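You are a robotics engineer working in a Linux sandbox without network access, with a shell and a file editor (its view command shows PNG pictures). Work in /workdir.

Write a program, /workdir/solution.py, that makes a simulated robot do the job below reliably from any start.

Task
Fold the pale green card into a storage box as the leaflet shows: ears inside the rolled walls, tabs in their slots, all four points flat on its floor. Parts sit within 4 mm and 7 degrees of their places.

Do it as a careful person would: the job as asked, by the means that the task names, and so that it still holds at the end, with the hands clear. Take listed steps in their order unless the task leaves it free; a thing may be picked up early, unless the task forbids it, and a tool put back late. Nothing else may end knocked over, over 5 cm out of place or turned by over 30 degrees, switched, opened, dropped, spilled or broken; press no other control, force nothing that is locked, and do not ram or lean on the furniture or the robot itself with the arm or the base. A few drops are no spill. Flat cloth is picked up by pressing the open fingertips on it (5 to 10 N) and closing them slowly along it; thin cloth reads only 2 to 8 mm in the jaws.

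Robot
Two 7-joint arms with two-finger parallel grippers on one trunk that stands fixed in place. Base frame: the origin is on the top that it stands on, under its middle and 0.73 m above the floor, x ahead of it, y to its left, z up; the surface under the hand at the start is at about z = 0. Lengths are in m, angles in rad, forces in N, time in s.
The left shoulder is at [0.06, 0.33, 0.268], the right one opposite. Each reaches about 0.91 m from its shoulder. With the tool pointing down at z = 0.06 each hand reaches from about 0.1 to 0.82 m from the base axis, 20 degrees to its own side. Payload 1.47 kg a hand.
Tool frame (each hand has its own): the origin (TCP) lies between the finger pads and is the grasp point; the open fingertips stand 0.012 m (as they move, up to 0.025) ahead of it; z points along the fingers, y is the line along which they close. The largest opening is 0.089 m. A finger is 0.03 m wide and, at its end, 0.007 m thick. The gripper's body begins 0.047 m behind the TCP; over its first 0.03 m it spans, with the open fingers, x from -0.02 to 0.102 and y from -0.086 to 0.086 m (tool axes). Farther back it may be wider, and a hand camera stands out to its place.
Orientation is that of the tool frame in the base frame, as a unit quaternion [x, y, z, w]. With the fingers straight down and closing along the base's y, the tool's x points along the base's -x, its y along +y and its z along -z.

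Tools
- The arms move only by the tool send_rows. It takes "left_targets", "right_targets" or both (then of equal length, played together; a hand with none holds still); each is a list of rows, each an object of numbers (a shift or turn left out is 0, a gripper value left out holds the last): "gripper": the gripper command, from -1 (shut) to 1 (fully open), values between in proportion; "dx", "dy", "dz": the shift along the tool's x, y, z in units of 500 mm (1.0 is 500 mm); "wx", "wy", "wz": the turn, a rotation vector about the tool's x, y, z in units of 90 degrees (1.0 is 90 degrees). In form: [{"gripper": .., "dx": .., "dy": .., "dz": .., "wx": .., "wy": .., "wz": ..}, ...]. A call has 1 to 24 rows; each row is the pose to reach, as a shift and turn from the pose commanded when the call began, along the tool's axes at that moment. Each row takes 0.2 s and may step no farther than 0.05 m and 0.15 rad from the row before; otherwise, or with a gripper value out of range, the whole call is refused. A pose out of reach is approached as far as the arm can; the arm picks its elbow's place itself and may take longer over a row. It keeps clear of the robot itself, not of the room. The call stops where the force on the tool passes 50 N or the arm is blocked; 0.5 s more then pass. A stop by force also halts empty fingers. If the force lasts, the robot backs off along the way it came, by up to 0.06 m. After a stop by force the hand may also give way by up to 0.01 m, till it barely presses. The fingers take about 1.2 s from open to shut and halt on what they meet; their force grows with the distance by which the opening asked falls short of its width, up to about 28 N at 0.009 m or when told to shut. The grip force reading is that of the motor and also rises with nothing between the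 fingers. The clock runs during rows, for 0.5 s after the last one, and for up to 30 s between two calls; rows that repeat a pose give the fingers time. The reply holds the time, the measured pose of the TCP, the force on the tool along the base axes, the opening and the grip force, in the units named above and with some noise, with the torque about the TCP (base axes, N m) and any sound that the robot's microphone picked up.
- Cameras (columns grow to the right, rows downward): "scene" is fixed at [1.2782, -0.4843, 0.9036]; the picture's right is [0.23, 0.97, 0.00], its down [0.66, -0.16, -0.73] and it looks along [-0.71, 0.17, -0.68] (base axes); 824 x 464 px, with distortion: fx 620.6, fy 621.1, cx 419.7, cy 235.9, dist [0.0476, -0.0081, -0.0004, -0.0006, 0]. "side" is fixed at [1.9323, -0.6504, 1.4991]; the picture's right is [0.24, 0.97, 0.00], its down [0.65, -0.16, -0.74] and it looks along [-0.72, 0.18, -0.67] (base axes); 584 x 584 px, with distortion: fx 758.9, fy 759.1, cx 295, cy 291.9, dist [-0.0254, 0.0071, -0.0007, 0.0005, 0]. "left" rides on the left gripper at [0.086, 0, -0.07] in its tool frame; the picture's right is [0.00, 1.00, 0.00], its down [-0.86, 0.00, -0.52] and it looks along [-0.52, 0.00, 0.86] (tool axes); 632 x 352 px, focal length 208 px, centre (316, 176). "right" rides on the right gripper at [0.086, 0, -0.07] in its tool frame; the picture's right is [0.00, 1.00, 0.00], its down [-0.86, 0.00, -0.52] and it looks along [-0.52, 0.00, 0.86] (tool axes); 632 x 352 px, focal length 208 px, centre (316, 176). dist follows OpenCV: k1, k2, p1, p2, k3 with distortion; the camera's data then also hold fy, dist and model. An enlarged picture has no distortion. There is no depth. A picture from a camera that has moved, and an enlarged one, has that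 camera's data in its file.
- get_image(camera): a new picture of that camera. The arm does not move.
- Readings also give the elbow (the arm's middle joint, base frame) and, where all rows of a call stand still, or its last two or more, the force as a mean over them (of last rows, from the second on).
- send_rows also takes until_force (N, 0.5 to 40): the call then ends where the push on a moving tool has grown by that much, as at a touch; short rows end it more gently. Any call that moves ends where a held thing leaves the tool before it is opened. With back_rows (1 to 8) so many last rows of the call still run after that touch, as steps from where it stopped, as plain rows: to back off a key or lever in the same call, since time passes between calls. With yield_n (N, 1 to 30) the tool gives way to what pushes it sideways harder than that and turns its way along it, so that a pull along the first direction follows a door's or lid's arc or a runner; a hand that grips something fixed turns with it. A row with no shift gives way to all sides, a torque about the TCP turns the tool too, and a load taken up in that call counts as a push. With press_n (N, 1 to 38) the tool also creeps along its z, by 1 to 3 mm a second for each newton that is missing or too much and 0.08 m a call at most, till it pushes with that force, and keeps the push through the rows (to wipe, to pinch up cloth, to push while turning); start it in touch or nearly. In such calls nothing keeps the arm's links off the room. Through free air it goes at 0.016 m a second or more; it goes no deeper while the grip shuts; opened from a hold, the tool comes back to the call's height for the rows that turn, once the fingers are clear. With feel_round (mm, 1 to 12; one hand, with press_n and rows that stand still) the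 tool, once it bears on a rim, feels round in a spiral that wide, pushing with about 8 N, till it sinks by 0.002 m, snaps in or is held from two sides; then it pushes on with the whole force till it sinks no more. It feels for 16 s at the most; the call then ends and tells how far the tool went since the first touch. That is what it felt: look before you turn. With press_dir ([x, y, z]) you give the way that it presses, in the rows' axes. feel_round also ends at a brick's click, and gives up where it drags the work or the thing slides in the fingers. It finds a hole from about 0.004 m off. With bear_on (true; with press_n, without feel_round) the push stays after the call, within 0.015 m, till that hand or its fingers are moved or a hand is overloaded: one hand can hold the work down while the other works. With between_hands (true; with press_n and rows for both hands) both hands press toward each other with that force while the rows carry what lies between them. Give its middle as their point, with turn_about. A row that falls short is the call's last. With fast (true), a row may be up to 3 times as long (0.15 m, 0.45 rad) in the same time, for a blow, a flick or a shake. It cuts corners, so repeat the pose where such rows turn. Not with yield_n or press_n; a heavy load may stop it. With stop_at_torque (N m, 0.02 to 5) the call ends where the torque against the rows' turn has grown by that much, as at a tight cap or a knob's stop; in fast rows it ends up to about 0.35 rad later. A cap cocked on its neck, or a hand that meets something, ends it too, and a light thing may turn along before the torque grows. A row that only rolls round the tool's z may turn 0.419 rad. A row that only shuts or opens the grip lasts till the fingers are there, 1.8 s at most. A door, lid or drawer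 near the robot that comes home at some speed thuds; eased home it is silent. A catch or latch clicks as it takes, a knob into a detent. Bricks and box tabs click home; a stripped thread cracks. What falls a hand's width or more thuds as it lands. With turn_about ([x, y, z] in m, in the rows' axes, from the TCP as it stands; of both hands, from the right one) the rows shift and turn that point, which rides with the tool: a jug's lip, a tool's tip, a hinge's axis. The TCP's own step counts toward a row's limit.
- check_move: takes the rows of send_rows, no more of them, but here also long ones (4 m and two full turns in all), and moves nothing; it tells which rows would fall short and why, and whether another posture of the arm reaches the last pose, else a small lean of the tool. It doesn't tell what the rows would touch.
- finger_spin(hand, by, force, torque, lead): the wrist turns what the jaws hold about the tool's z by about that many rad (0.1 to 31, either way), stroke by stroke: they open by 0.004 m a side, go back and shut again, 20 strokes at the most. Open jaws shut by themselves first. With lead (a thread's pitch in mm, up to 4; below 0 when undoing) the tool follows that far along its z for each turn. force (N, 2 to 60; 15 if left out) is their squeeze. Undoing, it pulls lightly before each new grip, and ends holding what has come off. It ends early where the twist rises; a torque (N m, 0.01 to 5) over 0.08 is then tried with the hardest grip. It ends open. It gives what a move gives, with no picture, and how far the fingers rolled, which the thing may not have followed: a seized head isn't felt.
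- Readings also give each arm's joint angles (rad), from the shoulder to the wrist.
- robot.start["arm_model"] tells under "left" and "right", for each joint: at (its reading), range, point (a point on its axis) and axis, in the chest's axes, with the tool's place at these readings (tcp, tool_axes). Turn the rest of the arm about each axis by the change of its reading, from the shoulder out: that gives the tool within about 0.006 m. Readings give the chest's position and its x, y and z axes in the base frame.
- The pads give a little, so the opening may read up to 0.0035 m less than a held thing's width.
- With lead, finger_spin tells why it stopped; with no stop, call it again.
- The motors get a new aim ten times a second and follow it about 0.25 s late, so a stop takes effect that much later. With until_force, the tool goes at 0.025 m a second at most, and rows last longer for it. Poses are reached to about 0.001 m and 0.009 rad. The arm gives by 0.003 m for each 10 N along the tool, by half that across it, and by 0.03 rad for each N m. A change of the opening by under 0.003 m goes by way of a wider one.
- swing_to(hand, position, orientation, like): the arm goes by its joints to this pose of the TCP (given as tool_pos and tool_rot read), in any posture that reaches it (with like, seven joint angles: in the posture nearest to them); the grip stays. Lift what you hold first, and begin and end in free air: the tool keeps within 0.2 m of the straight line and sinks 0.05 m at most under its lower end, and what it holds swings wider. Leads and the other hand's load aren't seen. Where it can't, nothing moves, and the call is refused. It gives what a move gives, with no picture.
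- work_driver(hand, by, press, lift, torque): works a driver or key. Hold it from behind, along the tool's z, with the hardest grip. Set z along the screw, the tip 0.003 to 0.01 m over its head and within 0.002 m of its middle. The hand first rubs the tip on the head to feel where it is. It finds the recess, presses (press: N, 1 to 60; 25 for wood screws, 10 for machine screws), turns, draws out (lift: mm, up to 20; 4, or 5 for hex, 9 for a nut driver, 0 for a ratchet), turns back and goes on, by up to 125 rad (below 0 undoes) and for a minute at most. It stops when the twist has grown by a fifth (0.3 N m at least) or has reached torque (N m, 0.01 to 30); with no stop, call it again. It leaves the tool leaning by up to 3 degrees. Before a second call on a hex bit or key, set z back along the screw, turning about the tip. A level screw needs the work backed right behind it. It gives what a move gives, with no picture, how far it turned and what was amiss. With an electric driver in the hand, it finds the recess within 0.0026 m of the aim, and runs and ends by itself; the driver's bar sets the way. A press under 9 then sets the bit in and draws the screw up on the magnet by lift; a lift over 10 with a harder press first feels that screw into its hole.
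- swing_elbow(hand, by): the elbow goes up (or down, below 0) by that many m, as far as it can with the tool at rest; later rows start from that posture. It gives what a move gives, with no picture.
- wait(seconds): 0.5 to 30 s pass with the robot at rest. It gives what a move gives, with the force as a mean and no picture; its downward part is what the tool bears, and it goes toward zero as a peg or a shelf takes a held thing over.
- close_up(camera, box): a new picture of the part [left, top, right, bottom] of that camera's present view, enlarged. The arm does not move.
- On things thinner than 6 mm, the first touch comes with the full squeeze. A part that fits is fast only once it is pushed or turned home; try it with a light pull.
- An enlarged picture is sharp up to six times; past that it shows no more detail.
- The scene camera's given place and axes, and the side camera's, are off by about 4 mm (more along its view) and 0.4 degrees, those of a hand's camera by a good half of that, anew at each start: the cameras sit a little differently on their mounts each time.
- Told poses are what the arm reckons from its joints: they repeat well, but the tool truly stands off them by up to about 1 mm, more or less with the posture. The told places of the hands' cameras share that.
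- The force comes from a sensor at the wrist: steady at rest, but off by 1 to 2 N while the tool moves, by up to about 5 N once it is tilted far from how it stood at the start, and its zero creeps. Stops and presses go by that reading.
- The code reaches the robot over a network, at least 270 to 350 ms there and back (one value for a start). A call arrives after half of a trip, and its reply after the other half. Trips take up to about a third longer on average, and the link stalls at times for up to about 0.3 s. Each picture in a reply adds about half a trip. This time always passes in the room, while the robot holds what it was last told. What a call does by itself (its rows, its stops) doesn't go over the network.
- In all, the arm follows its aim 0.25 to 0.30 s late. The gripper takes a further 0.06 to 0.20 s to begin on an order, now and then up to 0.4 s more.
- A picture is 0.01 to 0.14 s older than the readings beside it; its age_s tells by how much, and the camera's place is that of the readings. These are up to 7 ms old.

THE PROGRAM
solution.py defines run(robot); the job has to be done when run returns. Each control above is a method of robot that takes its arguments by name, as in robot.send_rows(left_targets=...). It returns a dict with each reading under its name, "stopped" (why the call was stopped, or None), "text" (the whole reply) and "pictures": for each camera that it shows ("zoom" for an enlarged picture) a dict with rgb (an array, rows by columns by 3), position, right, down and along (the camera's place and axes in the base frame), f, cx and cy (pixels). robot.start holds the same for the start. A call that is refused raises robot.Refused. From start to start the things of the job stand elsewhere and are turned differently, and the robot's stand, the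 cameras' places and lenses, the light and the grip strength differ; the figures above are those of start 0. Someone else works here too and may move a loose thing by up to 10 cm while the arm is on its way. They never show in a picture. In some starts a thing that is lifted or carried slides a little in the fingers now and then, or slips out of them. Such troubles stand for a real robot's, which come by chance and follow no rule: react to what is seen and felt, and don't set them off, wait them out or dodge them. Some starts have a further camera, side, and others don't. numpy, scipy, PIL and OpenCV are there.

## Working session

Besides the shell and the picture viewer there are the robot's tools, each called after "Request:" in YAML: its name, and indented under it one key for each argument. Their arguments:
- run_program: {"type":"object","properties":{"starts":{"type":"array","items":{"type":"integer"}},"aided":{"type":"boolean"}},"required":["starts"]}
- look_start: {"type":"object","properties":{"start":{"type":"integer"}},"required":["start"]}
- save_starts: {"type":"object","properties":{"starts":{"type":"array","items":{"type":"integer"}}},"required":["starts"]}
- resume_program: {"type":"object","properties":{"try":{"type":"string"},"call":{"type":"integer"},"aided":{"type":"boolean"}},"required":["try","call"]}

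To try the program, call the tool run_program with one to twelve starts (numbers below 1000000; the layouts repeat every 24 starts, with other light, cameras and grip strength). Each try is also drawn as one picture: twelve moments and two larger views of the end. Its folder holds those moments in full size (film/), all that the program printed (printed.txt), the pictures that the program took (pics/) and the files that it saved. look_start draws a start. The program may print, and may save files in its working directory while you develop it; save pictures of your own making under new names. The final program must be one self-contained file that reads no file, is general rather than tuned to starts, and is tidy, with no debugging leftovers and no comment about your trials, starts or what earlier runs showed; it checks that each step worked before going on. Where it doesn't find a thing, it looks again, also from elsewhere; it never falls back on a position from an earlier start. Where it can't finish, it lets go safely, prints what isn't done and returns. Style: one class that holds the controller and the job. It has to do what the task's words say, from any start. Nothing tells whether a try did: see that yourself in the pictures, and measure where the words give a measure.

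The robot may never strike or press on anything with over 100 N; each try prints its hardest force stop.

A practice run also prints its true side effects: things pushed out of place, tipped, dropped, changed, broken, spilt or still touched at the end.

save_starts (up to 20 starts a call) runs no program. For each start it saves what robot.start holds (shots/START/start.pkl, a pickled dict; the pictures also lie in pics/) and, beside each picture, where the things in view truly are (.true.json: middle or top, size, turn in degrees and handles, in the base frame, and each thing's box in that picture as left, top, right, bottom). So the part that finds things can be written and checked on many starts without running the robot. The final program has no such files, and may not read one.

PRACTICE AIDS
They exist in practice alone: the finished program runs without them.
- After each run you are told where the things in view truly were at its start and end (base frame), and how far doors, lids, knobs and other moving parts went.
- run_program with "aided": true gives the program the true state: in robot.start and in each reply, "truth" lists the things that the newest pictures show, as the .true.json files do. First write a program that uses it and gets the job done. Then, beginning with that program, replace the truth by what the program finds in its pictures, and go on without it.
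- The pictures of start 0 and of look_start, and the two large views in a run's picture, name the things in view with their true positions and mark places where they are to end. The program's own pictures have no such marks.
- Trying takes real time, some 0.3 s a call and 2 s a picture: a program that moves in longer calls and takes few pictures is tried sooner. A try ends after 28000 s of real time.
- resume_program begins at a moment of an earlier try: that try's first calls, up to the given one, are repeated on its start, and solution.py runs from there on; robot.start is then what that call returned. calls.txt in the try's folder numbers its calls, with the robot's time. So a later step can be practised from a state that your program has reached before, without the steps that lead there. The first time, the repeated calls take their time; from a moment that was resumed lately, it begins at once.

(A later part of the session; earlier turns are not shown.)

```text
truly, at the start (base frame, m): pale green storage box middle [0.526, -0.319, 0.01], turned -179.0 degrees; storage box leaflet middle [0.354, -0.498, 0.142], turned 136.0 degrees; pale green storage box front point middle [0.523, -0.145, 0.01], turned to -0.0 degrees (shut -90.0, open 0.0); pale green storage box front inner wall middle [0.524, -0.185, 0.01], turned to -0.0 degrees (shut 90.0, open 0.0); pale green storage box front rim middle [0.524, -0.211, 0.01], turned to -0.0 degrees (shut 90.0, open 0.0); pale green storage box front wall middle [0.525, -0.238, 0.01], turned to -0.0 degrees (shut 90.0, open 0.0); pale green storage box right near ear middle [0.445, -0.248, 0.01], turned to -0.0 degrees (shut 90.0, open 0.0); pale green storage box right far ear middle [0.448, -0.392, 0.01], turned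 to -0.0 degrees (shut 90.0, open 0.0); pale green storage box right point middle [0.353, -0.322, 0.01], turned to -0.0 degrees (shut -90.0, open 0.0); pale green storage box right inner wall middle [0.393, -0.321, 0.01], turned to -0.0 degrees (shut 90.0, open 0.0); storage box board middle [0.469, -0.378, 0.005], turned 136.0 degrees; pale green storage box right rim middle [0.419, -0.321, 0.01], turned to -0.0 degrees (shut 90.0, open 0.0); pale green storage box left far ear middle [0.604, -0.245, 0.01], turned to -0.0 degrees (shut 90.0, open 0.0); pale green storage box back point middle [0.53, -0.492, 0.01], turned to -0.0 degrees (shut -90.0, open 0.0); pale green storage box back inner wall middle [0.529, -0.452, 0.01], turned to -0.0 degrees (shut 90.0, open 0.0); pale green storage box right wall middle [0.446, -0.32, 0.01], turned to -0.0 degrees (shut 90.0, open 0.0)
truly, at the end (base frame, m): pale green storage box middle [0.459, -0.226, 0.01], turned -90.0 degrees; pale green storage box right rim middle [0.459, -0.28, 0.06], turned to 90.7 degrees (shut 90.0, open 0.0); pale green storage box front rim middle [0.406, -0.227, 0.06], turned to 92.6 degrees (shut 90.0, open 0.0); pale green storage box back rim middle [0.512, -0.226, 0.06], turned to 93.8 degrees (shut 90.0, open 0.0); pale green storage box left rim middle [0.459, -0.173, 0.06], turned to 91.6 degrees (shut 90.0, open 0.0); pale green storage box right inner wall middle [0.459, -0.277, 0.036], turned to 88.4 degrees (shut 90.0, open 0.0); pale green storage box front inner wall middle [0.409, -0.227, 0.036], turned to 86.5 degrees (shut 90.0, open 0.0); pale green storage box left inner wall middle [0.459, -0.176, 0.036], turned to 87.6 degrees (shut 90.0, open 0.0); pale green storage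 box back inner wall middle [0.509, -0.226, 0.036], turned to 85.3 degrees (shut 90.0, open 0.0); pale green storage box right wall middle [0.459, -0.282, 0.035], turned to 89.0 degrees (shut 90.0, open 0.0); pale green storage box front wall middle [0.404, -0.227, 0.035], turned to 89.4 degrees (shut 90.0, open 0.0); pale green storage box back wall middle [0.514, -0.226, 0.035], turned to 89.4 degrees (shut 90.0, open 0.0); pale green storage box left wall middle [0.459, -0.171, 0.035], turned to 89.0 degrees (shut 90.0, open 0.0); pale green storage box right near ear middle [0.406, -0.263, 0.035], turned to 89.4 degrees (shut 90.0, open 0.0); pale green storage box right far ear middle [0.512, -0.262, 0.035], turned to 89.4 degrees (shut 90.0, open 0.0); pale green storage box left far ear middle [0.406, -0.191, 0.035], turned to 89.4 degrees (shut 90.0, open 0.0)
truly, parts that move: pale green storage box front point turns from -90 (shut) to 0 (open) degrees: -0 at the start, -123.3 to 89.9 on the way, -88.2 at the end; pale green storage box front inner wall turns from 90 (shut) to 0 (open) degrees: -0 at the start, -0 to 111.7 on the way, 86.5 at the end; pale green storage box front rim turns from 90 (shut) to 0 (open) degrees: -0 at the start, -0.2 to 96.3 on the way, 92.6 at the end; pale green storage box front wall turns from 90 (shut) to 0 (open) degrees: -0 at the start, -0.3 to 90.7 on the way, 89.4 at the end; pale green storage box right near ear turns from 90 (shut) to 0 (open) degrees: -0 at the start, -0 to 143.5 on the way, 89.4 at the end; pale green storage box right far ear turns from 90 (shut) to 0 (open) degrees: -0 at the start, -0 to 143.5 on the way, 89.4 at the end; pale green storage box right point turns from -90 (shut) to 0 (open) degrees: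 -0 at the start, -118.5 to 90.4 on the way, -87.6 at the end; pale green storage box right inner wall turns from 90 (shut) to 0 (open) degrees: -0 at the start, -0 to 134.9 on the way, 88.4 at the end
{'layout': 12}
[261] !! crease_flap: SLIP c
[261] !! fold_flap: SLIP c
Trouble: SLIP c
Trouble: the left arm fell short of its aim (out of reach)
[535] !! crease_flap: SLIP a
[535] !! fold_flap: SLIP a
Trouble: SLIP a
RIMS before l:88.9,91.6,87.5 r:88.9,90.8,88.4 b:89.4,93.1,86.1 f:89.4,92.4,86.8
The box is folded: all four walls stand and their tabs have clicked home.
RIMS after l:89.0,91.6,87.6 r:89.0,90.7,88.4 b:89.4,93.8,85.3 f:89.4,92.6,86.5
END 685 l:89,92,88,?,?,89 r:89,91,88,?,89,89 b:89,94,85,? f:89,93,86,? [88. 88. 88. 88.]

start 85: the program ran to its end; ended at 1266 s after 628 calls; force stops 0; side effects: none; picture: runs/064_start85/film.png
truly, at the start (base frame, m): pale green storage box middle [0.401, 0.444, 0.01], turned -93.0 degrees; pale green storage box front wall middle [0.321, 0.448, 0.01], turned to -0.0 degrees (shut 90.0, open 0.0); pale green storage box front rim middle [0.293, 0.449, 0.01], turned to -0.0 degrees (shut 90.0, open 0.0); pale green storage box right near ear middle [0.325, 0.368, 0.01], turned to -0.0 degrees (shut 90.0, open 0.0); pale green storage box front inner wall middle [0.267, 0.45, 0.01], turned to -0.0 degrees (shut 90.0, open 0.0); pale green storage box right wall middle [0.397, 0.364, 0.01], turned to -0.0 degrees (shut 90.0, open 0.0); pale green storage box front point middle [0.227, 0.452, 0.01], turned to -0.0 degrees (shut -90.0, open 0.0); pale green storage box left far ear middle [0.333, 0.527, 0.01], turned to -0.0 degrees (shut 90.0, open 0.0); pale green storage box right rim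 middle [0.395, 0.336, 0.01], turned to -0.0 degrees (shut 90.0, open 0.0); pale green storage box left wall middle [0.405, 0.524, 0.01], turned to -0.0 degrees (shut 90.0, open 0.0); pale green storage box right inner wall middle [0.394, 0.31, 0.01], turned to -0.0 degrees (shut 90.0, open 0.0); storage box board middle [0.456, 0.383, 0.005], turned -138.0 degrees; pale green storage box left rim middle [0.406, 0.551, 0.01], turned to -0.0 degrees (shut 90.0, open 0.0); pale green storage box right far ear middle [0.469, 0.361, 0.01], turned to -0.0 degrees (shut 90.0, open 0.0); pale green storage box back wall middle [0.481, 0.44, 0.01], turned to -0.0 degrees (shut 90.0, open 0.0); pale green storage box right point middle [0.392, 0.27, 0.01], turned to -0.0 degrees (shut -90.0, open 0.0)
truly, at the end (base frame, m): pale green storage box middle [0.365, 0.43, 0.01], turned -3.0 degrees; pale green storage box left rim middle [0.311, 0.433, 0.06], turned to 84.7 degrees (shut 90.0, open 0.0); pale green storage box back rim middle [0.368, 0.483, 0.06], turned to 92.2 degrees (shut 90.0, open 0.0); pale green storage box front rim middle [0.362, 0.377, 0.06], turned to 91.6 degrees (shut 90.0, open 0.0); pale green storage box right rim middle [0.419, 0.427, 0.06], turned to 90.9 degrees (shut 90.0, open 0.0); pale green storage box left inner wall middle [0.315, 0.432, 0.037], turned to 94.4 degrees (shut 90.0, open 0.0); pale green storage box back inner wall middle [0.367, 0.48, 0.036], turned to 86.9 degrees (shut 90.0, open 0.0); pale green storage box front inner wall middle [0.362, 0.38, 0.036], turned to 87.6 degrees (shut 90.0, open 0.0); pale green storage box right inner wall middle [0.415, 0.427, 0.036], turned to 88.3 degrees (shut 90.0, open 0.0);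 pale green storage box left wall middle [0.309, 0.433, 0.035], turned to 88.7 degrees (shut 90.0, open 0.0); pale green storage box back wall middle [0.368, 0.485, 0.035], turned to 89.4 degrees (shut 90.0, open 0.0); pale green storage box front wall middle [0.362, 0.375, 0.035], turned to 89.4 degrees (shut 90.0, open 0.0); pale green storage box right wall middle [0.42, 0.427, 0.035], turned to 88.7 degrees (shut 90.0, open 0.0); pale green storage box left near ear middle [0.331, 0.484, 0.035], turned to 89.4 degrees (shut 90.0, open 0.0); pale green storage box left far ear middle [0.326, 0.379, 0.035], turned to 89.4 degrees (shut 90.0, open 0.0); pale green storage box right far ear middle [0.404, 0.481, 0.035], turned to 89.4 degrees (shut 90.0, open 0.0)
truly, parts that move: pale green storage box front wall turns from 90 (shut) to 0 (open) degrees: -0 at the start, -0.4 to 90.5 on the way, 89.4 at the end; pale green storage box front rim turns from 90 (shut) to 0 (open) degrees: -0 at the start, -0.2 to 93.9 on the way, 91.6 at the end; pale green storage box right near ear turns from 90 (shut) to 0 (open) degrees: -0 at the start, -0 to 144.3 on the way, 89.4 at the end; pale green storage box front inner wall turns from 90 (shut) to 0 (open) degrees: -0 at the start, -2 to 128.4 on the way, 87.6 at the end; pale green storage box right wall turns from 90 (shut) to 0 (open) degrees: -0 at the start, -0.3 to 92.2 on the way, 88.7 at the end; pale green storage box front point turns from -90 (shut) to 0 (open) degrees: -0 at the start, -123.1 to 90.1 on the way, -88.1 at the end; pale green storage box left far ear turns from 90 (shut) to 0 (open) degrees: -0 at the start, -0 to 147 on the way, 89.4 at the end; pale green storage box right rim turns from 90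 (shut) to 0 (open) degrees: -0 at the start, -0.2 to 96.1 on the way, 90.9 at the end
{'layout': 13}
[93] !! crease_flap: SLIP b
[93] !! fold_flap: SLIP b
Trouble: SLIP b
[217] !! fold_flap: a wall does not stand with its tab in the slot
Trouble: a wall does not stand with its tab in the slot
[443] !! crease_flap: SLIP d
[443] !! fold_flap: SLIP d
Trouble: SLIP d
RIMS before l:88.8,84.8,94.4 r:88.8,90.9,88.3 b:89.4,90.8,88.3 f:89.4,91.6,87.6
The box is folded: all four walls stand and their tabs have clicked home.
RIMS after l:88.7,84.7,94.4 r:88.7,90.9,88.3 b:89.4,92.2,86.9 f:89.4,91.6,87.6
END 628 l:89,85,94,?,89,89 r:89,91,88,?,?,89 b:89,92,87,? f:89,92,88,? [88. 88. 88. 88.]

start 45: the program ran to its end; ended at 1305 s after 642 calls; force stops 0; side effects: none; picture: runs/064_start45/film.png
truly, at the start (base frame, m): pale green storage box middle [0.532, -0.355, 0.01], turned 177.0 degrees; storage box leaflet middle [0.346, -0.52, 0.142], turned 132.0 degrees; pale green storage box right far ear middle [0.449, -0.422, 0.01], turned to -0.0 degrees (shut 90.0, open 0.0); storage box board middle [0.47, -0.41, 0.005], turned 132.0 degrees; pale green storage box back inner wall middle [0.524, -0.488, 0.01], turned to -0.0 degrees (shut 90.0, open 0.0); pale green storage box right inner wall middle [0.398, -0.347, 0.01], turned to -0.0 degrees (shut 90.0, open 0.0); pale green storage box back rim middle [0.526, -0.462, 0.01], turned to -0.0 degrees (shut 90.0, open 0.0); pale green storage box back point middle [0.522, -0.528, 0.01], turned to -0.0 degrees (shut -90.0, open 0.0); pale green storage box right rim middle [0.425, -0.349, 0.01], turned to -0.0 degrees (shut 90.0, open 0.0); pale green storage box right point middle [0.358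, -0.345, 0.01], turned to -0.0 degrees (shut -90.0, open 0.0); pale green storage box back wall middle [0.527, -0.435, 0.01], turned to -0.0 degrees (shut 90.0, open 0.0); pale green storage box right wall middle [0.452, -0.35, 0.01], turned to -0.0 degrees (shut 90.0, open 0.0); pale green storage box right near ear middle [0.457, -0.278, 0.01], turned to -0.0 degrees (shut 90.0, open 0.0); pale green storage box left near ear middle [0.607, -0.431, 0.01], turned to -0.0 degrees (shut 90.0, open 0.0); pale green storage box front point middle [0.542, -0.181, 0.01], turned to -0.0 degrees (shut -90.0, open 0.0); pale green storage box front inner wall middle [0.539, -0.221, 0.01], turned to -0.0 degrees (shut 90.0, open 0.0)
truly, at the end (base frame, m): pale green storage box middle [0.465, -0.261, 0.01], turned -94.0 degrees; pale green storage box front rim middle [0.412, -0.257, 0.06], turned to 92.1 degrees (shut 90.0, open 0.0); pale green storage box right rim middle [0.461, -0.314, 0.06], turned to 91.3 degrees (shut 90.0, open 0.0); pale green storage box back rim middle [0.518, -0.265, 0.06], turned to 92.9 degrees (shut 90.0, open 0.0); pale green storage box left rim middle [0.469, -0.208, 0.06], turned to 91.9 degrees (shut 90.0, open 0.0); pale green storage box right inner wall middle [0.462, -0.311, 0.036], turned to 87.8 degrees (shut 90.0, open 0.0); pale green storage box front inner wall middle [0.415, -0.258, 0.036], turned to 87.1 degrees (shut 90.0, open 0.0); pale green storage box left inner wall middle [0.469, -0.211, 0.036], turned to 87.3 degrees (shut 90.0, open 0.0); pale green storage box back inner wall middle [0.515, -0.265, 0.036], turned to 86.2 degrees (shut 90.0, open 0.0); pale green storage box front wall middle [0.41, -0.257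, 0.035], turned to 89.4 degrees (shut 90.0, open 0.0); pale green storage box right wall middle [0.461, -0.316, 0.035], turned to 88.9 degrees (shut 90.0, open 0.0); pale green storage box back wall middle [0.52, -0.265, 0.035], turned to 89.4 degrees (shut 90.0, open 0.0); pale green storage box left wall middle [0.469, -0.206, 0.035], turned to 88.9 degrees (shut 90.0, open 0.0); pale green storage box right near ear middle [0.41, -0.293, 0.035], turned to 89.4 degrees (shut 90.0, open 0.0); pale green storage box left far ear middle [0.415, -0.221, 0.035], turned to 89.4 degrees (shut 90.0, open 0.0); pale green storage box right far ear middle [0.515, -0.301, 0.035], turned to 89.4 degrees (shut 90.0, open 0.0)
truly, parts that move: pale green storage box right far ear turns from 90 (shut) to 0 (open) degrees: -0 at the start, -0 to 152.6 on the way, 89.4 at the end; pale green storage box back inner wall turns from 90 (shut) to 0 (open) degrees: -0 at the start, -0.9 to 128.4 on the way, 86.2 at the end; pale green storage box right inner wall turns from 90 (shut) to 0 (open) degrees: -0 at the start, -3.7 to 119.7 on the way, 87.8 at the end; pale green storage box back rim turns from 90 (shut) to 0 (open) degrees: -0 at the start, -0.1 to 94.6 on the way, 92.9 at the end; pale green storage box back point turns from -90 (shut) to 0 (open) degrees: -0 at the start, -123.4 to 90 on the way, -88.2 at the end; pale green storage box right rim turns from 90 (shut) to 0 (open) degrees: -0 at the start, -0.1 to 97.4 on the way, 91.3 at the end; pale green storage box right point turns from -90 (shut) to 0 (open) degrees: -0 at the start, -124.1 to 90.2 on the way, -87.5 at the end; pale green storage box back wall turns from 90 (shut) to 0 (open) degrees: -0 at the start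, -1.1 to 90.5 on the way, 89.4 at the end
{'layout': 21}
[273] !! crease_flap: SLIP d
[273] !! fold_flap: SLIP d
Trouble: SLIP d
[540] !! crease_flap: SLIP c
[540] !! fold_flap: SLIP c
Trouble: SLIP c
RIMS before l:88.8,91.9,87.2 r:88.8,91.4,87.8 b:89.4,92.5,86.6 f:89.4,92.0,87.1
The box is folded: all four walls stand and their tabs have clicked home.
RIMS after l:88.9,91.9,87.3 r:88.9,91.3,87.8 b:89.4,92.9,86.2 f:89.4,92.1,87.1
END 642 l:89,92,87,?,?,89 r:89,91,88,?,89,89 b:89,93,86,? f:89,92,87,? [88. 88. 88. 88.]

start 59: the program ran to its end; ended at 1284 s after 624 calls; force stops 0; side effects: none; picture: runs/064_start59/film.png
truly, at the start (base frame, m): pale green storage box middle [0.499, -0.318, 0.01], turned -179.0 degrees; storage box leaflet middle [0.326, -0.497, 0.142], turned 136.0 degrees; pale green storage box front point middle [0.496, -0.144, 0.01], turned to -0.0 degrees (shut -90.0, open 0.0); pale green storage box back point middle [0.502, -0.492, 0.01], turned to -0.0 degrees (shut -90.0, open 0.0); pale green storage box front inner wall middle [0.496, -0.184, 0.01], turned to -0.0 degrees (shut 90.0, open 0.0); pale green storage box right far ear middle [0.421, -0.391, 0.01], turned to -0.0 degrees (shut 90.0, open 0.0); pale green storage box back inner wall middle [0.501, -0.452, 0.01], turned to -0.0 degrees (shut 90.0, open 0.0); pale green storage box front rim middle [0.497, -0.21, 0.01], turned to -0.0 degrees (shut 90.0, open 0.0); pale green storage box back rim middle [0.501, -0.425, 0.01], turned to -0.0 degrees (shut 90.0, open 0.0); pale green storage box right near ear middle [0.418, -0.247, 0.01], turned to -0.0 degrees (shut 90.0, open 0.0); storage box board middle [0.441, -0.377, 0.005], turned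 136.0 degrees; pale green storage box back wall middle [0.5, -0.398, 0.01], turned to -0.0 degrees (shut 90.0, open 0.0); pale green storage box front wall middle [0.497, -0.238, 0.01], turned to -0.0 degrees (shut 90.0, open 0.0); pale green storage box right rim middle [0.391, -0.32, 0.01], turned to -0.0 degrees (shut 90.0, open 0.0); pale green storage box right inner wall middle [0.365, -0.32, 0.01], turned to -0.0 degrees (shut 90.0, open 0.0); pale green storage box right wall middle [0.419, -0.319, 0.01], turned to -0.0 degrees (shut 90.0, open 0.0)
truly, at the end (base frame, m): pale green storage box middle [0.439, -0.236, 0.01], turned -90.0 degrees; pale green storage box right rim middle [0.438, -0.289, 0.06], turned to 93.1 degrees (shut 90.0, open 0.0); pale green storage box front rim middle [0.386, -0.235, 0.06], turned to 90.9 degrees (shut 90.0, open 0.0); pale green storage box back rim middle [0.492, -0.236, 0.06], turned to 92.4 degrees (shut 90.0, open 0.0); pale green storage box left rim middle [0.439, -0.182, 0.06], turned to 91.1 degrees (shut 90.0, open 0.0); pale green storage box right inner wall middle [0.438, -0.286, 0.036], turned to 86.1 degrees (shut 90.0, open 0.0); pale green storage box front inner wall middle [0.389, -0.235, 0.036], turned to 88.3 degrees (shut 90.0, open 0.0); pale green storage box back inner wall middle [0.489, -0.236, 0.036], turned to 86.8 degrees (shut 90.0, open 0.0); pale green storage box left inner wall middle [0.439, -0.185, 0.036], turned to 88.0 degrees (shut 90.0, open 0.0); pale green storage box right wall middle [0.438, -0.291, 0.035], turned to 88.7 degrees (shut 90.0, open 0.0); pale green storage box back wall middle [0.494, -0.236, 0.035], turned to 89.4 degrees (shut 90.0, open 0.0); pale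 green storage box front wall middle [0.383, -0.235, 0.035], turned to 89.4 degrees (shut 90.0, open 0.0); pale green storage box left wall middle [0.439, -0.18, 0.035], turned to 88.7 degrees (shut 90.0, open 0.0); pale green storage box right far ear middle [0.491, -0.272, 0.035], turned to 89.4 degrees (shut 90.0, open 0.0); pale green storage box right near ear middle [0.386, -0.272, 0.035], turned to 89.4 degrees (shut 90.0, open 0.0); pale green storage box left near ear middle [0.492, -0.2, 0.035], turned to 89.4 degrees (shut 90.0, open 0.0)
truly, parts that move: pale green storage box front point turns from -90 (shut) to 0 (open) degrees: -0 at the start, -123.9 to 90.3 on the way, -88 at the end; pale green storage box back point turns from -90 (shut) to 0 (open) degrees: -0 at the start, -122.9 to 90 on the way, -88.2 at the end; pale green storage box front inner wall turns from 90 (shut) to 0 (open) degrees: -0 at the start, -1.6 to 129 on the way, 88.3 at the end; pale green storage box right far ear turns from 90 (shut) to 0 (open) degrees: -0 at the start, -0 to 140.8 on the way, 89.4 at the end; pale green storage box back inner wall turns from 90 (shut) to 0 (open) degrees: -0 at the start, -0.1 to 118.7 on the way, 86.8 at the end; pale green storage box front rim turns from 90 (shut) to 0 (open) degrees: -0 at the start, -0.2 to 95.2 on the way, 90.9 at the end; pale green storage box back rim turns from 90 (shut) to 0 (open) degrees: -0 at the start, -0.1 to 94.4 on the way, 92.4 at the end; pale green storage box right near ear turns from 90 (shut) to 0 (open) degrees: -0 at the start, -0.1 to 138.9 on the way, 89.4 at the end
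{'layout': 11}
[110] !! crease_flap: SLIP e
[110] !! fold_flap: SLIP e
Trouble: SLIP e
[428] !! crease_flap: SLIP f
[428] !! fold_flap: SLIP f
Trouble: SLIP f
RIMS before l:88.7,91.2,88.0 r:88.7,93.1,86.0 b:89.4,92.2,86.9 f:89.4,90.6,88.6
The box is folded: all four walls stand and their tabs have clicked home.
RIMS after l:88.7,91.1,88.0 r:88.7,93.1,86.1 b:89.4,92.4,86.8 f:89.4,90.9,88.3
END 624 l:89,91,88,?,89,? r:89,93,86,?,89,89 b:89,92,87,? f:89,91,88,? [88. 88. 88. 88.]

start 71: the program ran to its end; ended at 1023 s after 481 calls; force stops 0; side effects: none; picture: runs/064_start71/film.png
truly, at the start (base frame, m): pale green storage box middle [0.38, 0.469, 0.01], turned -91.0 degrees; storage box leaflet middle [0.553, 0.291, 0.142], turned -136.0 degrees; pale green storage box back wall middle [0.46, 0.468, 0.01], turned to -0.0 degrees (shut 90.0, open 0.0); pale green storage box right wall middle [0.379, 0.389, 0.01], turned to -0.0 degrees (shut 90.0, open 0.0); pale green storage box right far ear middle [0.451, 0.389, 0.01], turned to -0.0 degrees (shut 90.0, open 0.0); storage box board middle [0.437, 0.41, 0.005], turned -136.0 degrees; pale green storage box back rim middle [0.487, 0.468, 0.01], turned to -0.0 degrees (shut 90.0, open 0.0); pale green storage box right rim middle [0.378, 0.362, 0.01], turned to -0.0 degrees (shut 90.0, open 0.0); pale green storage box back inner wall middle [0.514, 0.468, 0.01], turned to -0.0 degrees (shut 90.0, open 0.0); pale green storage box right inner wall middle [0.378, 0.336, 0.01], turned to -0.0 degrees (shut 90.0, open 0.0); pale green storage box right near ear middle [0.307, 0.391, 0.01], turned to -0.0 degrees (shut 90.0, open 0.0); pale green storage box left near ear middle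 [0.453, 0.548, 0.01], turned to -0.0 degrees (shut 90.0, open 0.0); pale green storage box left wall middle [0.381, 0.549, 0.01], turned to -0.0 degrees (shut 90.0, open 0.0); pale green storage box front wall middle [0.3, 0.47, 0.01], turned to -0.0 degrees (shut 90.0, open 0.0); pale green storage box back point middle [0.554, 0.467, 0.01], turned to -0.0 degrees (shut -90.0, open 0.0); pale green storage box right point middle [0.378, 0.295, 0.01], turned to -0.0 degrees (shut -90.0, open 0.0)
truly, at the end (base frame, m): pale green storage box middle [0.346, 0.454, 0.01], turned -1.0 degrees; pale green storage box front rim middle [0.345, 0.4, 0.06], turned to 92.6 degrees (shut 90.0, open 0.0); pale green storage box left far ear middle [0.308, 0.401, 0.035], turned to 89.4 degrees (shut 90.0, open 0.0); pale green storage box front wall middle [0.345, 0.398, 0.035], turned to 89.4 degrees (shut 90.0, open 0.0); pale green storage box front inner wall middle [0.345, 0.403, 0.036], turned to 86.6 degrees (shut 90.0, open 0.0); pale green storage box left rim middle [0.292, 0.455, 0.06], turned to 90.2 degrees (shut 90.0, open 0.0); pale green storage box right rim middle [0.399, 0.452, 0.06], turned to 92.3 degrees (shut 90.0, open 0.0); pale green storage box back rim middle [0.347, 0.507, 0.06], turned to 93.1 degrees (shut 90.0, open 0.0); pale green storage box right near ear middle [0.381, 0.4, 0.035], turned to 89.4 degrees (shut 90.0, open 0.0); pale green storage box left inner wall middle [0.295, 0.455, 0.036], turned to 88.9 degrees (shut 90.0, open 0.0); pale green storage box right inner wall middle [0.396, 0.452, 0.036], turned to 86.8 degrees (shut 90.0, open 0.0); pale green storage box front point middle [0.345, 0.42, 0.012], turned to -88.2 degrees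 (shut -90.0, open 0.0); pale green storage box back inner wall middle [0.347, 0.504, 0.036], turned to 86.1 degrees (shut 90.0, open 0.0); pale green storage box left wall middle [0.29, 0.455, 0.035], turned to 88.9 degrees (shut 90.0, open 0.0); pale green storage box back wall middle [0.347, 0.509, 0.035], turned to 89.4 degrees (shut 90.0, open 0.0); pale green storage box right wall middle [0.401, 0.452, 0.035], turned to 88.9 degrees (shut 90.0, open 0.0)
truly, parts that move: pale green storage box back wall turns from 90 (shut) to 0 (open) degrees: -0 at the start, -0.3 to 90.4 on the way, 89.4 at the end; pale green storage box right wall turns from 90 (shut) to 0 (open) degrees: -0 at the start, -0.3 to 92.2 on the way, 88.9 at the end; pale green storage box right far ear turns from 90 (shut) to 0 (open) degrees: -0 at the start, -0.1 to 154.7 on the way, 89.4 at the end; pale green storage box back rim turns from 90 (shut) to 0 (open) degrees: -0 at the start, -0.1 to 96.2 on the way, 93.1 at the end; pale green storage box right rim turns from 90 (shut) to 0 (open) degrees: -0 at the start, -0.1 to 95.5 on the way, 92.3 at the end; pale green storage box back inner wall turns from 90 (shut) to 0 (open) degrees: -0 at the start, -0 to 118.5 on the way, 86.1 at the end; pale green storage box right inner wall turns from 90 (shut) to 0 (open) degrees: -0 at the start, -0 to 98.1 on the way, 86.8 at the end; pale green storage box right near ear turns from 90 (shut) to 0 (open) degrees: -0 at the start, -0 to 143 on the way, 89.4 at the end
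{'layout': 23}
[450] !! fold_flap: the right arm fell short of its aim (out of reach)
Trouble: the right arm fell short of its aim (out of reach)
RIMS before l:88.9,90.3,88.9 r:88.9,92.3,86.8 b:89.4,92.9,86.2 f:89.4,92.4,86.8
The box is folded: all four walls stand and their tabs have clicked home.
RIMS after l:88.9,90.2,88.9 r:88.9,92.3,86.8 b:89.4,93.1,86.1 f:89.4,92.6,86.6
END 481 l:89,90,89,?,?,89 r:89,92,87,?,89,? b:89,93,86,? f:89,93,87,-88 [88. 88. 88. 88.]

start 88: the program ran to its end; ended at 1104 s after 524 calls; force stops 0; side effects: none; picture: runs/064_start88/film.png
truly, at the start (base frame, m): pale green storage box middle [0.326, 0.427, 0.01], turned 4.0 degrees; storage box leaflet middle [0.583, 0.272, 0.142], turned -133.0 degrees; pale green storage box back point middle [0.313, 0.6, 0.01], turned to -0.0 degrees (shut -90.0, open 0.0); pale green storage box left near ear middle [0.241, 0.493, 0.01], turned to -0.0 degrees (shut 90.0, open 0.0); pale green storage box back inner wall middle [0.316, 0.56, 0.01], turned to -0.0 degrees (shut 90.0, open 0.0); pale green storage box back rim middle [0.318, 0.534, 0.01], turned to -0.0 degrees (shut 90.0, open 0.0); pale green storage box front point middle [0.338, 0.254, 0.01], turned to -0.0 degrees (shut -90.0, open 0.0); pale green storage box left point middle [0.152, 0.414, 0.01], turned to -0.0 degrees (shut -90.0, open 0.0); pale green storage box back wall middle [0.32, 0.507, 0.01], turned to -0.0 degrees (shut 90.0, open 0.0); pale green storage box left inner wall middle [0.192, 0.417, 0.01], turned to 0.0 degrees (shut 90.0, open 0.0); pale green storage box left rim middle [0.219, 0.419, 0.01], turned to -0.0 degrees (shut 90.0, open 0.0); pale green storage box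 front inner wall middle [0.336, 0.293, 0.01], turned to -0.0 degrees (shut 90.0, open 0.0); pale green storage box left wall middle [0.246, 0.421, 0.01], turned to -0.0 degrees (shut 90.0, open 0.0); pale green storage box front rim middle [0.334, 0.32, 0.01], turned to -0.0 degrees (shut 90.0, open 0.0)
truly, at the end (base frame, m): pale green storage box middle [0.372, 0.424, 0.01], turned -178.0 degrees; pale green storage box right rim middle [0.319, 0.422, 0.06], turned to 88.0 degrees (shut 90.0, open 0.0); pale green storage box back rim middle [0.374, 0.371, 0.06], turned to 92.2 degrees (shut 90.0, open 0.0); pale green storage box front rim middle [0.37, 0.477, 0.06], turned to 93.0 degrees (shut 90.0, open 0.0); pale green storage box left rim middle [0.425, 0.425, 0.06], turned to 90.5 degrees (shut 90.0, open 0.0); pale green storage box right inner wall middle [0.322, 0.422, 0.036], turned to 91.1 degrees (shut 90.0, open 0.0); pale green storage box back inner wall middle [0.374, 0.373, 0.036], turned to 87.0 degrees (shut 90.0, open 0.0); pale green storage box front inner wall middle [0.37, 0.474, 0.036], turned to 86.2 degrees (shut 90.0, open 0.0); pale green storage box left inner wall middle [0.422, 0.425, 0.036], turned to 88.7 degrees (shut 90.0, open 0.0); pale green storage box right wall middle [0.317, 0.422, 0.035], turned to 88.8 degrees (shut 90.0, open 0.0); pale green storage box back wall middle [0.374, 0.368, 0.035], turned to 89.4 degrees (shut 90.0, open 0.0); pale green storage box front wall middle [0.37, 0.479, 0.035], turned to 89.4 degrees (shut 90.0, open 0.0); pale green storage box left wall middle [0.427, 0.426, 0.035], turned to 88.8 degrees (shut 90.0, open 0.0); pale green storage box right far ear middle [0.338, 0.369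, 0.035], turned to 89.4 degrees (shut 90.0, open 0.0); pale green storage box right near ear middle [0.334, 0.475, 0.035], turned to 89.4 degrees (shut 90.0, open 0.0); pale green storage box left near ear middle [0.41, 0.372, 0.035], turned to 89.4 degrees (shut 90.0, open 0.0)
truly, parts that move: pale green storage box back point turns from -90 (shut) to 0 (open) degrees: -0 at the start, -123.5 to 90.1 on the way, -88.2 at the end; pale green storage box left near ear turns from 90 (shut) to 0 (open) degrees: -0 at the start, -0 to 145.9 on the way, 89.4 at the end; pale green storage box back inner wall turns from 90 (shut) to 0 (open) degrees: -0 at the start, -0.1 to 118.6 on the way, 87 at the end; pale green storage box back rim turns from 90 (shut) to 0 (open) degrees: -0 at the start, -0.2 to 96.3 on the way, 92.2 at the end; pale green storage box front point turns from -90 (shut) to 0 (open) degrees: -0 at the start, -123.2 to 89.5 on the way, -88.2 at the end; pale green storage box left point turns from -90 (shut) to 0 (open) degrees: -0 at the start, -124 to 90.2 on the way, -87.4 at the end; pale green storage box back wall turns from 90 (shut) to 0 (open) degrees: -0 at the start, -0.3 to 90.5 on the way, 89.4 at the end; pale green storage box left inner wall turns from 90 (shut) to 0 (open) degrees: 0 at the start, 0 to 119.3 on the way, 88.7 at the end
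{'layout': 16}
[286] !! fold_flap: a wall does not stand with its tab in the slot
Trouble: a wall does not stand with its tab in the slot
RIMS before l:88.8,90.5,88.6 r:88.8,88.1,91.1 b:89.4,92.0,87.2 f:89.4,92.7,86.4
The box is folded: all four walls stand and their tabs have clicked home.
RIMS after l:88.8,90.5,88.7 r:88.8,88.0,91.1 b:89.4,92.2,87.0 f:89.4,93.0,86.2
END 524 l:89,90,89,?,89,? r:89,88,91,?,89,89 b:89,92,87,? f:89,93,86,? [88. 88. 88. 88.]

start 67: the program ran to its end; ended at 1083 s after 535 calls; force stops 0; side effects: none; picture: runs/064_start67/film.png
truly, at the start (base frame, m): pale green storage box middle [0.367, 0.455, 0.01], turned -89.0 degrees; pale green storage box front wall middle [0.287, 0.454, 0.01], turned to -0.0 degrees (shut 90.0, open 0.0); pale green storage box front rim middle [0.26, 0.454, 0.01], turned to -0.0 degrees (shut 90.0, open 0.0); pale green storage box left wall middle [0.366, 0.535, 0.01], turned to -0.0 degrees (shut 90.0, open 0.0); pale green storage box left far ear middle [0.294, 0.534, 0.01], turned to -0.0 degrees (shut 90.0, open 0.0); pale green storage box right wall middle [0.368, 0.375, 0.01], turned to -0.0 degrees (shut 90.0, open 0.0); pale green storage box right near ear middle [0.296, 0.375, 0.01], turned to -0.0 degrees (shut 90.0, open 0.0); pale green storage box front inner wall middle [0.233, 0.454, 0.01], turned to -0.0 degrees (shut 90.0, open 0.0); pale green storage box left rim middle [0.366, 0.562, 0.01], turned to -0.0 degrees (shut 90.0, open 0.0); pale green storage box back wall middle [0.447, 0.456, 0.01], turned to -0.0 degrees (shut 90.0, open 0.0); pale green storage box right rim middle [0.368, 0.347, 0.01], turned to -0.0 degrees (shut 90.0, open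 0.0); storage box board middle [0.426, 0.397, 0.005], turned -134.0 degrees; pale green storage box left near ear middle [0.438, 0.535, 0.01], turned to -0.0 degrees (shut 90.0, open 0.0); pale green storage box left inner wall middle [0.366, 0.589, 0.01], turned to -0.0 degrees (shut 90.0, open 0.0); pale green storage box right far ear middle [0.44, 0.376, 0.01], turned to -0.0 degrees (shut 90.0, open 0.0); pale green storage box front point middle [0.193, 0.453, 0.01], turned to -0.0 degrees (shut -90.0, open 0.0)
truly, at the end (base frame, m): pale green storage box middle [0.335, 0.443, 0.01], turned 1.0 degrees; pale green storage box front rim middle [0.336, 0.39, 0.06], turned to 92.0 degrees (shut 90.0, open 0.0); pale green storage box left far ear middle [0.3, 0.39, 0.035], turned to 89.4 degrees (shut 90.0, open 0.0); pale green storage box front wall middle [0.336, 0.388, 0.035], turned to 89.4 degrees (shut 90.0, open 0.0); pale green storage box front inner wall middle [0.336, 0.393, 0.036], turned to 87.2 degrees (shut 90.0, open 0.0); pale green storage box right near ear middle [0.372, 0.391, 0.035], turned to 89.4 degrees (shut 90.0, open 0.0); pale green storage box left rim middle [0.282, 0.442, 0.06], turned to 87.4 degrees (shut 90.0, open 0.0); pale green storage box back rim middle [0.334, 0.496, 0.06], turned to 92.5 degrees (shut 90.0, open 0.0); pale green storage box right rim middle [0.389, 0.444, 0.06], turned to 90.8 degrees (shut 90.0, open 0.0); pale green storage box front point middle [0.336, 0.41, 0.012], turned to -88.1 degrees (shut -90.0, open 0.0); pale green storage box left inner wall middle [0.285, 0.442, 0.036], turned to 91.8 degrees (shut 90.0, open 0.0); pale green storage box left wall middle [0.28, 0.442, 0.035], turned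 to 88.8 degrees (shut 90.0, open 0.0); pale green storage box back inner wall middle [0.334, 0.493, 0.036], turned to 86.7 degrees (shut 90.0, open 0.0); pale green storage box right inner wall middle [0.386, 0.444, 0.036], turned to 88.4 degrees (shut 90.0, open 0.0); pale green storage box back wall middle [0.334, 0.498, 0.035], turned to 89.4 degrees (shut 90.0, open 0.0); pale green storage box right wall middle [0.391, 0.444, 0.035], turned to 88.8 degrees (shut 90.0, open 0.0)
truly, parts that move: pale green storage box front wall turns from 90 (shut) to 0 (open) degrees: -0 at the start, -0.3 to 90.5 on the way, 89.4 at the end; pale green storage box front rim turns from 90 (shut) to 0 (open) degrees: -0 at the start, -0.3 to 94.6 on the way, 92 at the end; pale green storage box left wall turns from 90 (shut) to 0 (open) degrees: -0 at the start, -0.3 to 92.3 on the way, 88.8 at the end; pale green storage box left far ear turns from 90 (shut) to 0 (open) degrees: -0 at the start, -0 to 143.9 on the way, 89.4 at the end; pale green storage box right wall turns from 90 (shut) to 0 (open) degrees: -0 at the start, -0.3 to 92.2 on the way, 88.8 at the end; pale green storage box right near ear turns from 90 (shut) to 0 (open) degrees: -0 at the start, -0 to 144.3 on the way, 89.4 at the end; pale green storage box front inner wall turns from 90 (shut) to 0 (open) degrees: -0 at the start, -0 to 117.5 on the way, 87.2 at the end; pale green storage box left rim turns from 90 (shut) to 0 (open) degrees: -0 at the start, -0.1 to 95.5 on the way, 87.4 at the end
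{'layout': 19}
[501] !! fold_flap: the right arm fell short of its aim (out of reach)
Trouble: the right arm fell short of its aim (out of reach)
RIMS before l:88.8,87.4,91.8 r:88.8,90.8,88.3 b:89.4,91.4,87.8 f:89.4,91.9,87.2
The box is folded: all four walls stand and their tabs have clicked home.
RIMS after l:88.8,87.4,91.8 r:88.8,90.8,88.4 b:89.4,92.5,86.7 f:89.4,92.0,87.2
END 535 l:89,87,92,?,?,89 r:89,91,88,?,89,? b:89,92,87,? f:89,92,87,-88 [88. 88. 88. 88.]

start 44: the program ran to its end; ended at 1082 s after 506 calls; force stops 0; side effects: none; picture: runs/064_start44/film.png
truly, at the start (base frame, m): pale green storage box middle [0.511, -0.322, 0.01], turned -176.0 degrees; storage box leaflet middle [0.348, -0.51, 0.142], turned 139.0 degrees; pale green storage box front point middle [0.499, -0.148, 0.01], turned to -0.0 degrees (shut -90.0, open 0.0); pale green storage box front inner wall middle [0.502, -0.188, 0.01], turned to -0.0 degrees (shut 90.0, open 0.0); pale green storage box front rim middle [0.504, -0.214, 0.01], turned to -0.0 degrees (shut 90.0, open 0.0); pale green storage box front wall middle [0.506, -0.242, 0.01], turned to -0.0 degrees (shut 90.0, open 0.0); pale green storage box right near ear middle [0.427, -0.256, 0.01], turned to -0.0 degrees (shut 90.0, open 0.0); pale green storage box left far ear middle [0.585, -0.244, 0.01], turned to -0.0 degrees (shut 90.0, open 0.0); pale green storage box right far ear middle [0.437, -0.399, 0.01], turned to -0.0 degrees (shut 90.0, open 0.0); pale green storage box right wall middle [0.431, -0.327, 0.01], turned to -0.0 degrees (shut 90.0, open 0.0); pale green storage box back point middle [0.524, -0.495, 0.01], turned to -0.0 degrees (shut -90.0, open 0.0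); pale green storage box right rim middle [0.404, -0.329, 0.01], turned to -0.0 degrees (shut 90.0, open 0.0); pale green storage box back inner wall middle [0.521, -0.455, 0.01], turned to -0.0 degrees (shut 90.0, open 0.0); storage box board middle [0.457, -0.384, 0.005], turned 139.0 degrees; pale green storage box back rim middle [0.519, -0.429, 0.01], turned to -0.0 degrees (shut 90.0, open 0.0); pale green storage box right inner wall middle [0.378, -0.331, 0.01], turned to -0.0 degrees (shut 90.0, open 0.0)
truly, at the end (base frame, m): pale green storage box middle [0.436, -0.232, 0.01], turned -86.0 degrees; pale green storage box front rim middle [0.383, -0.236, 0.06], turned to 90.9 degrees (shut 90.0, open 0.0); pale green storage box back rim middle [0.489, -0.228, 0.06], turned to 92.2 degrees (shut 90.0, open 0.0); pale green storage box right rim middle [0.44, -0.285, 0.06], turned to 92.9 degrees (shut 90.0, open 0.0); pale green storage box left rim middle [0.432, -0.178, 0.06], turned to 93.0 degrees (shut 90.0, open 0.0); pale green storage box right inner wall middle [0.44, -0.282, 0.036], turned to 86.3 degrees (shut 90.0, open 0.0); pale green storage box left inner wall middle [0.433, -0.181, 0.036], turned to 86.2 degrees (shut 90.0, open 0.0); pale green storage box front inner wall middle [0.386, -0.235, 0.036], turned to 88.3 degrees (shut 90.0, open 0.0); pale green storage box back inner wall middle [0.486, -0.228, 0.036], turned to 87.0 degrees (shut 90.0, open 0.0); pale green storage box back wall middle [0.491, -0.228, 0.035], turned to 89.4 degrees (shut 90.0, open 0.0); pale green storage box front wall middle [0.381, -0.236, 0.035], turned to 89.4 degrees (shut 90.0, open 0.0); pale green storage box right wall middle [0.44, -0.287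, 0.035], turned to 88.7 degrees (shut 90.0, open 0.0); pale green storage box left wall middle [0.432, -0.176, 0.035], turned to 88.7 degrees (shut 90.0, open 0.0); pale green storage box right far ear middle [0.491, -0.264, 0.035], turned to 89.4 degrees (shut 90.0, open 0.0); pale green storage box left near ear middle [0.486, -0.192, 0.035], turned to 89.4 degrees (shut 90.0, open 0.0); pale green storage box right near ear middle [0.386, -0.272, 0.035], turned to 89.4 degrees (shut 90.0, open 0.0)
truly, parts that move: pale green storage box front point turns from -90 (shut) to 0 (open) degrees: -0 at the start, -123.4 to 89.5 on the way, -88 at the end; pale green storage box front inner wall turns from 90 (shut) to 0 (open) degrees: -0 at the start, -0.1 to 127.2 on the way, 88.3 at the end; pale green storage box front rim turns from 90 (shut) to 0 (open) degrees: -0 at the start, -0.2 to 94.8 on the way, 90.9 at the end; pale green storage box front wall turns from 90 (shut) to 0 (open) degrees: -0 at the start, -0.3 to 90.6 on the way, 89.4 at the end; pale green storage box right near ear turns from 90 (shut) to 0 (open) degrees: -0 at the start, -0 to 145.9 on the way, 89.4 at the end; pale green storage box left far ear turns from 90 (shut) to 0 (open) degrees: -0 at the start, -0 to 144.8 on the way, 89.4 at the end; pale green storage box right far ear turns from 90 (shut) to 0 (open) degrees: -0 at the start, -0 to 145.8 on the way, 89.4 at the end; pale green storage box right wall turns from 90 (shut) to 0 (open) degrees: -0 at the start, -0.4 to 92.2 on the way, 88.7 at the end
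{'layout': 20}
RIMS before l:88.6,93.0,86.2 r:88.6,92.9,86.3 b:89.4,91.3,87.8 f:89.4,90.8,88.3
The box is folded: all four walls stand and their tabs have clicked home.
RIMS after l:88.7,93.0,86.2 r:88.7,92.9,86.3 b:89.4,92.2,87.0 f:89.4,90.9,88.3
END 506 l:89,93,86,?,89,? r:89,93,86,?,89,89 b:89,92,87,? f:89,91,88,? [88. 88. 88. 88.]

start 39: the program ran to its end; ended at 1079 s after 516 calls; force stops 1, the hardest at 57 N; side effects: none; picture: runs/064_start39/film.png
truly, at the start (base frame, m): pale green storage box middle [0.52, -0.322, 0.01], turned -179.0 degrees; pale green storage box front point middle [0.515, -0.149, 0.01], turned to -0.0 degrees (shut -90.0, open 0.0); pale green storage box front inner wall middle [0.516, -0.189, 0.01], turned to -0.0 degrees (shut 90.0, open 0.0); storage box leaflet middle [0.348, -0.502, 0.142], turned 136.0 degrees; pale green storage box front rim middle [0.517, -0.215, 0.01], turned to -0.0 degrees (shut 90.0, open 0.0); pale green storage box front wall middle [0.518, -0.242, 0.01], turned to -0.0 degrees (shut 90.0, open 0.0); pale green storage box right near ear middle [0.439, -0.252, 0.01], turned to -0.0 degrees (shut 90.0, open 0.0); pale green storage box left far ear middle [0.597, -0.248, 0.01], turned to -0.0 degrees (shut 90.0, open 0.0); pale green storage box right wall middle [0.44, -0.324, 0.01], turned to -0.0 degrees (shut 90.0, open 0.0); pale green storage box right rim middle [0.412, -0.325, 0.01], turned to -0.0 degrees (shut 90.0, open 0.0); pale green storage box right inner wall middle [0.386, -0.326, 0.01], turned to -0.0 degrees (shut 90.0, open 0.0); pale green storage box right point middle [0.346, -0.327, 0.01], turned to -0.0 degrees (shut -90.0, open 0.0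); pale green storage box left wall middle [0.6, -0.32, 0.01], turned to -0.0 degrees (shut 90.0, open 0.0); pale green storage box left rim middle [0.627, -0.32, 0.01], turned to -0.0 degrees (shut 90.0, open 0.0); pale green storage box right far ear middle [0.442, -0.396, 0.01], turned to -0.0 degrees (shut 90.0, open 0.0); pale green storage box back point middle [0.524, -0.496, 0.01], turned to -0.0 degrees (shut -90.0, open 0.0)
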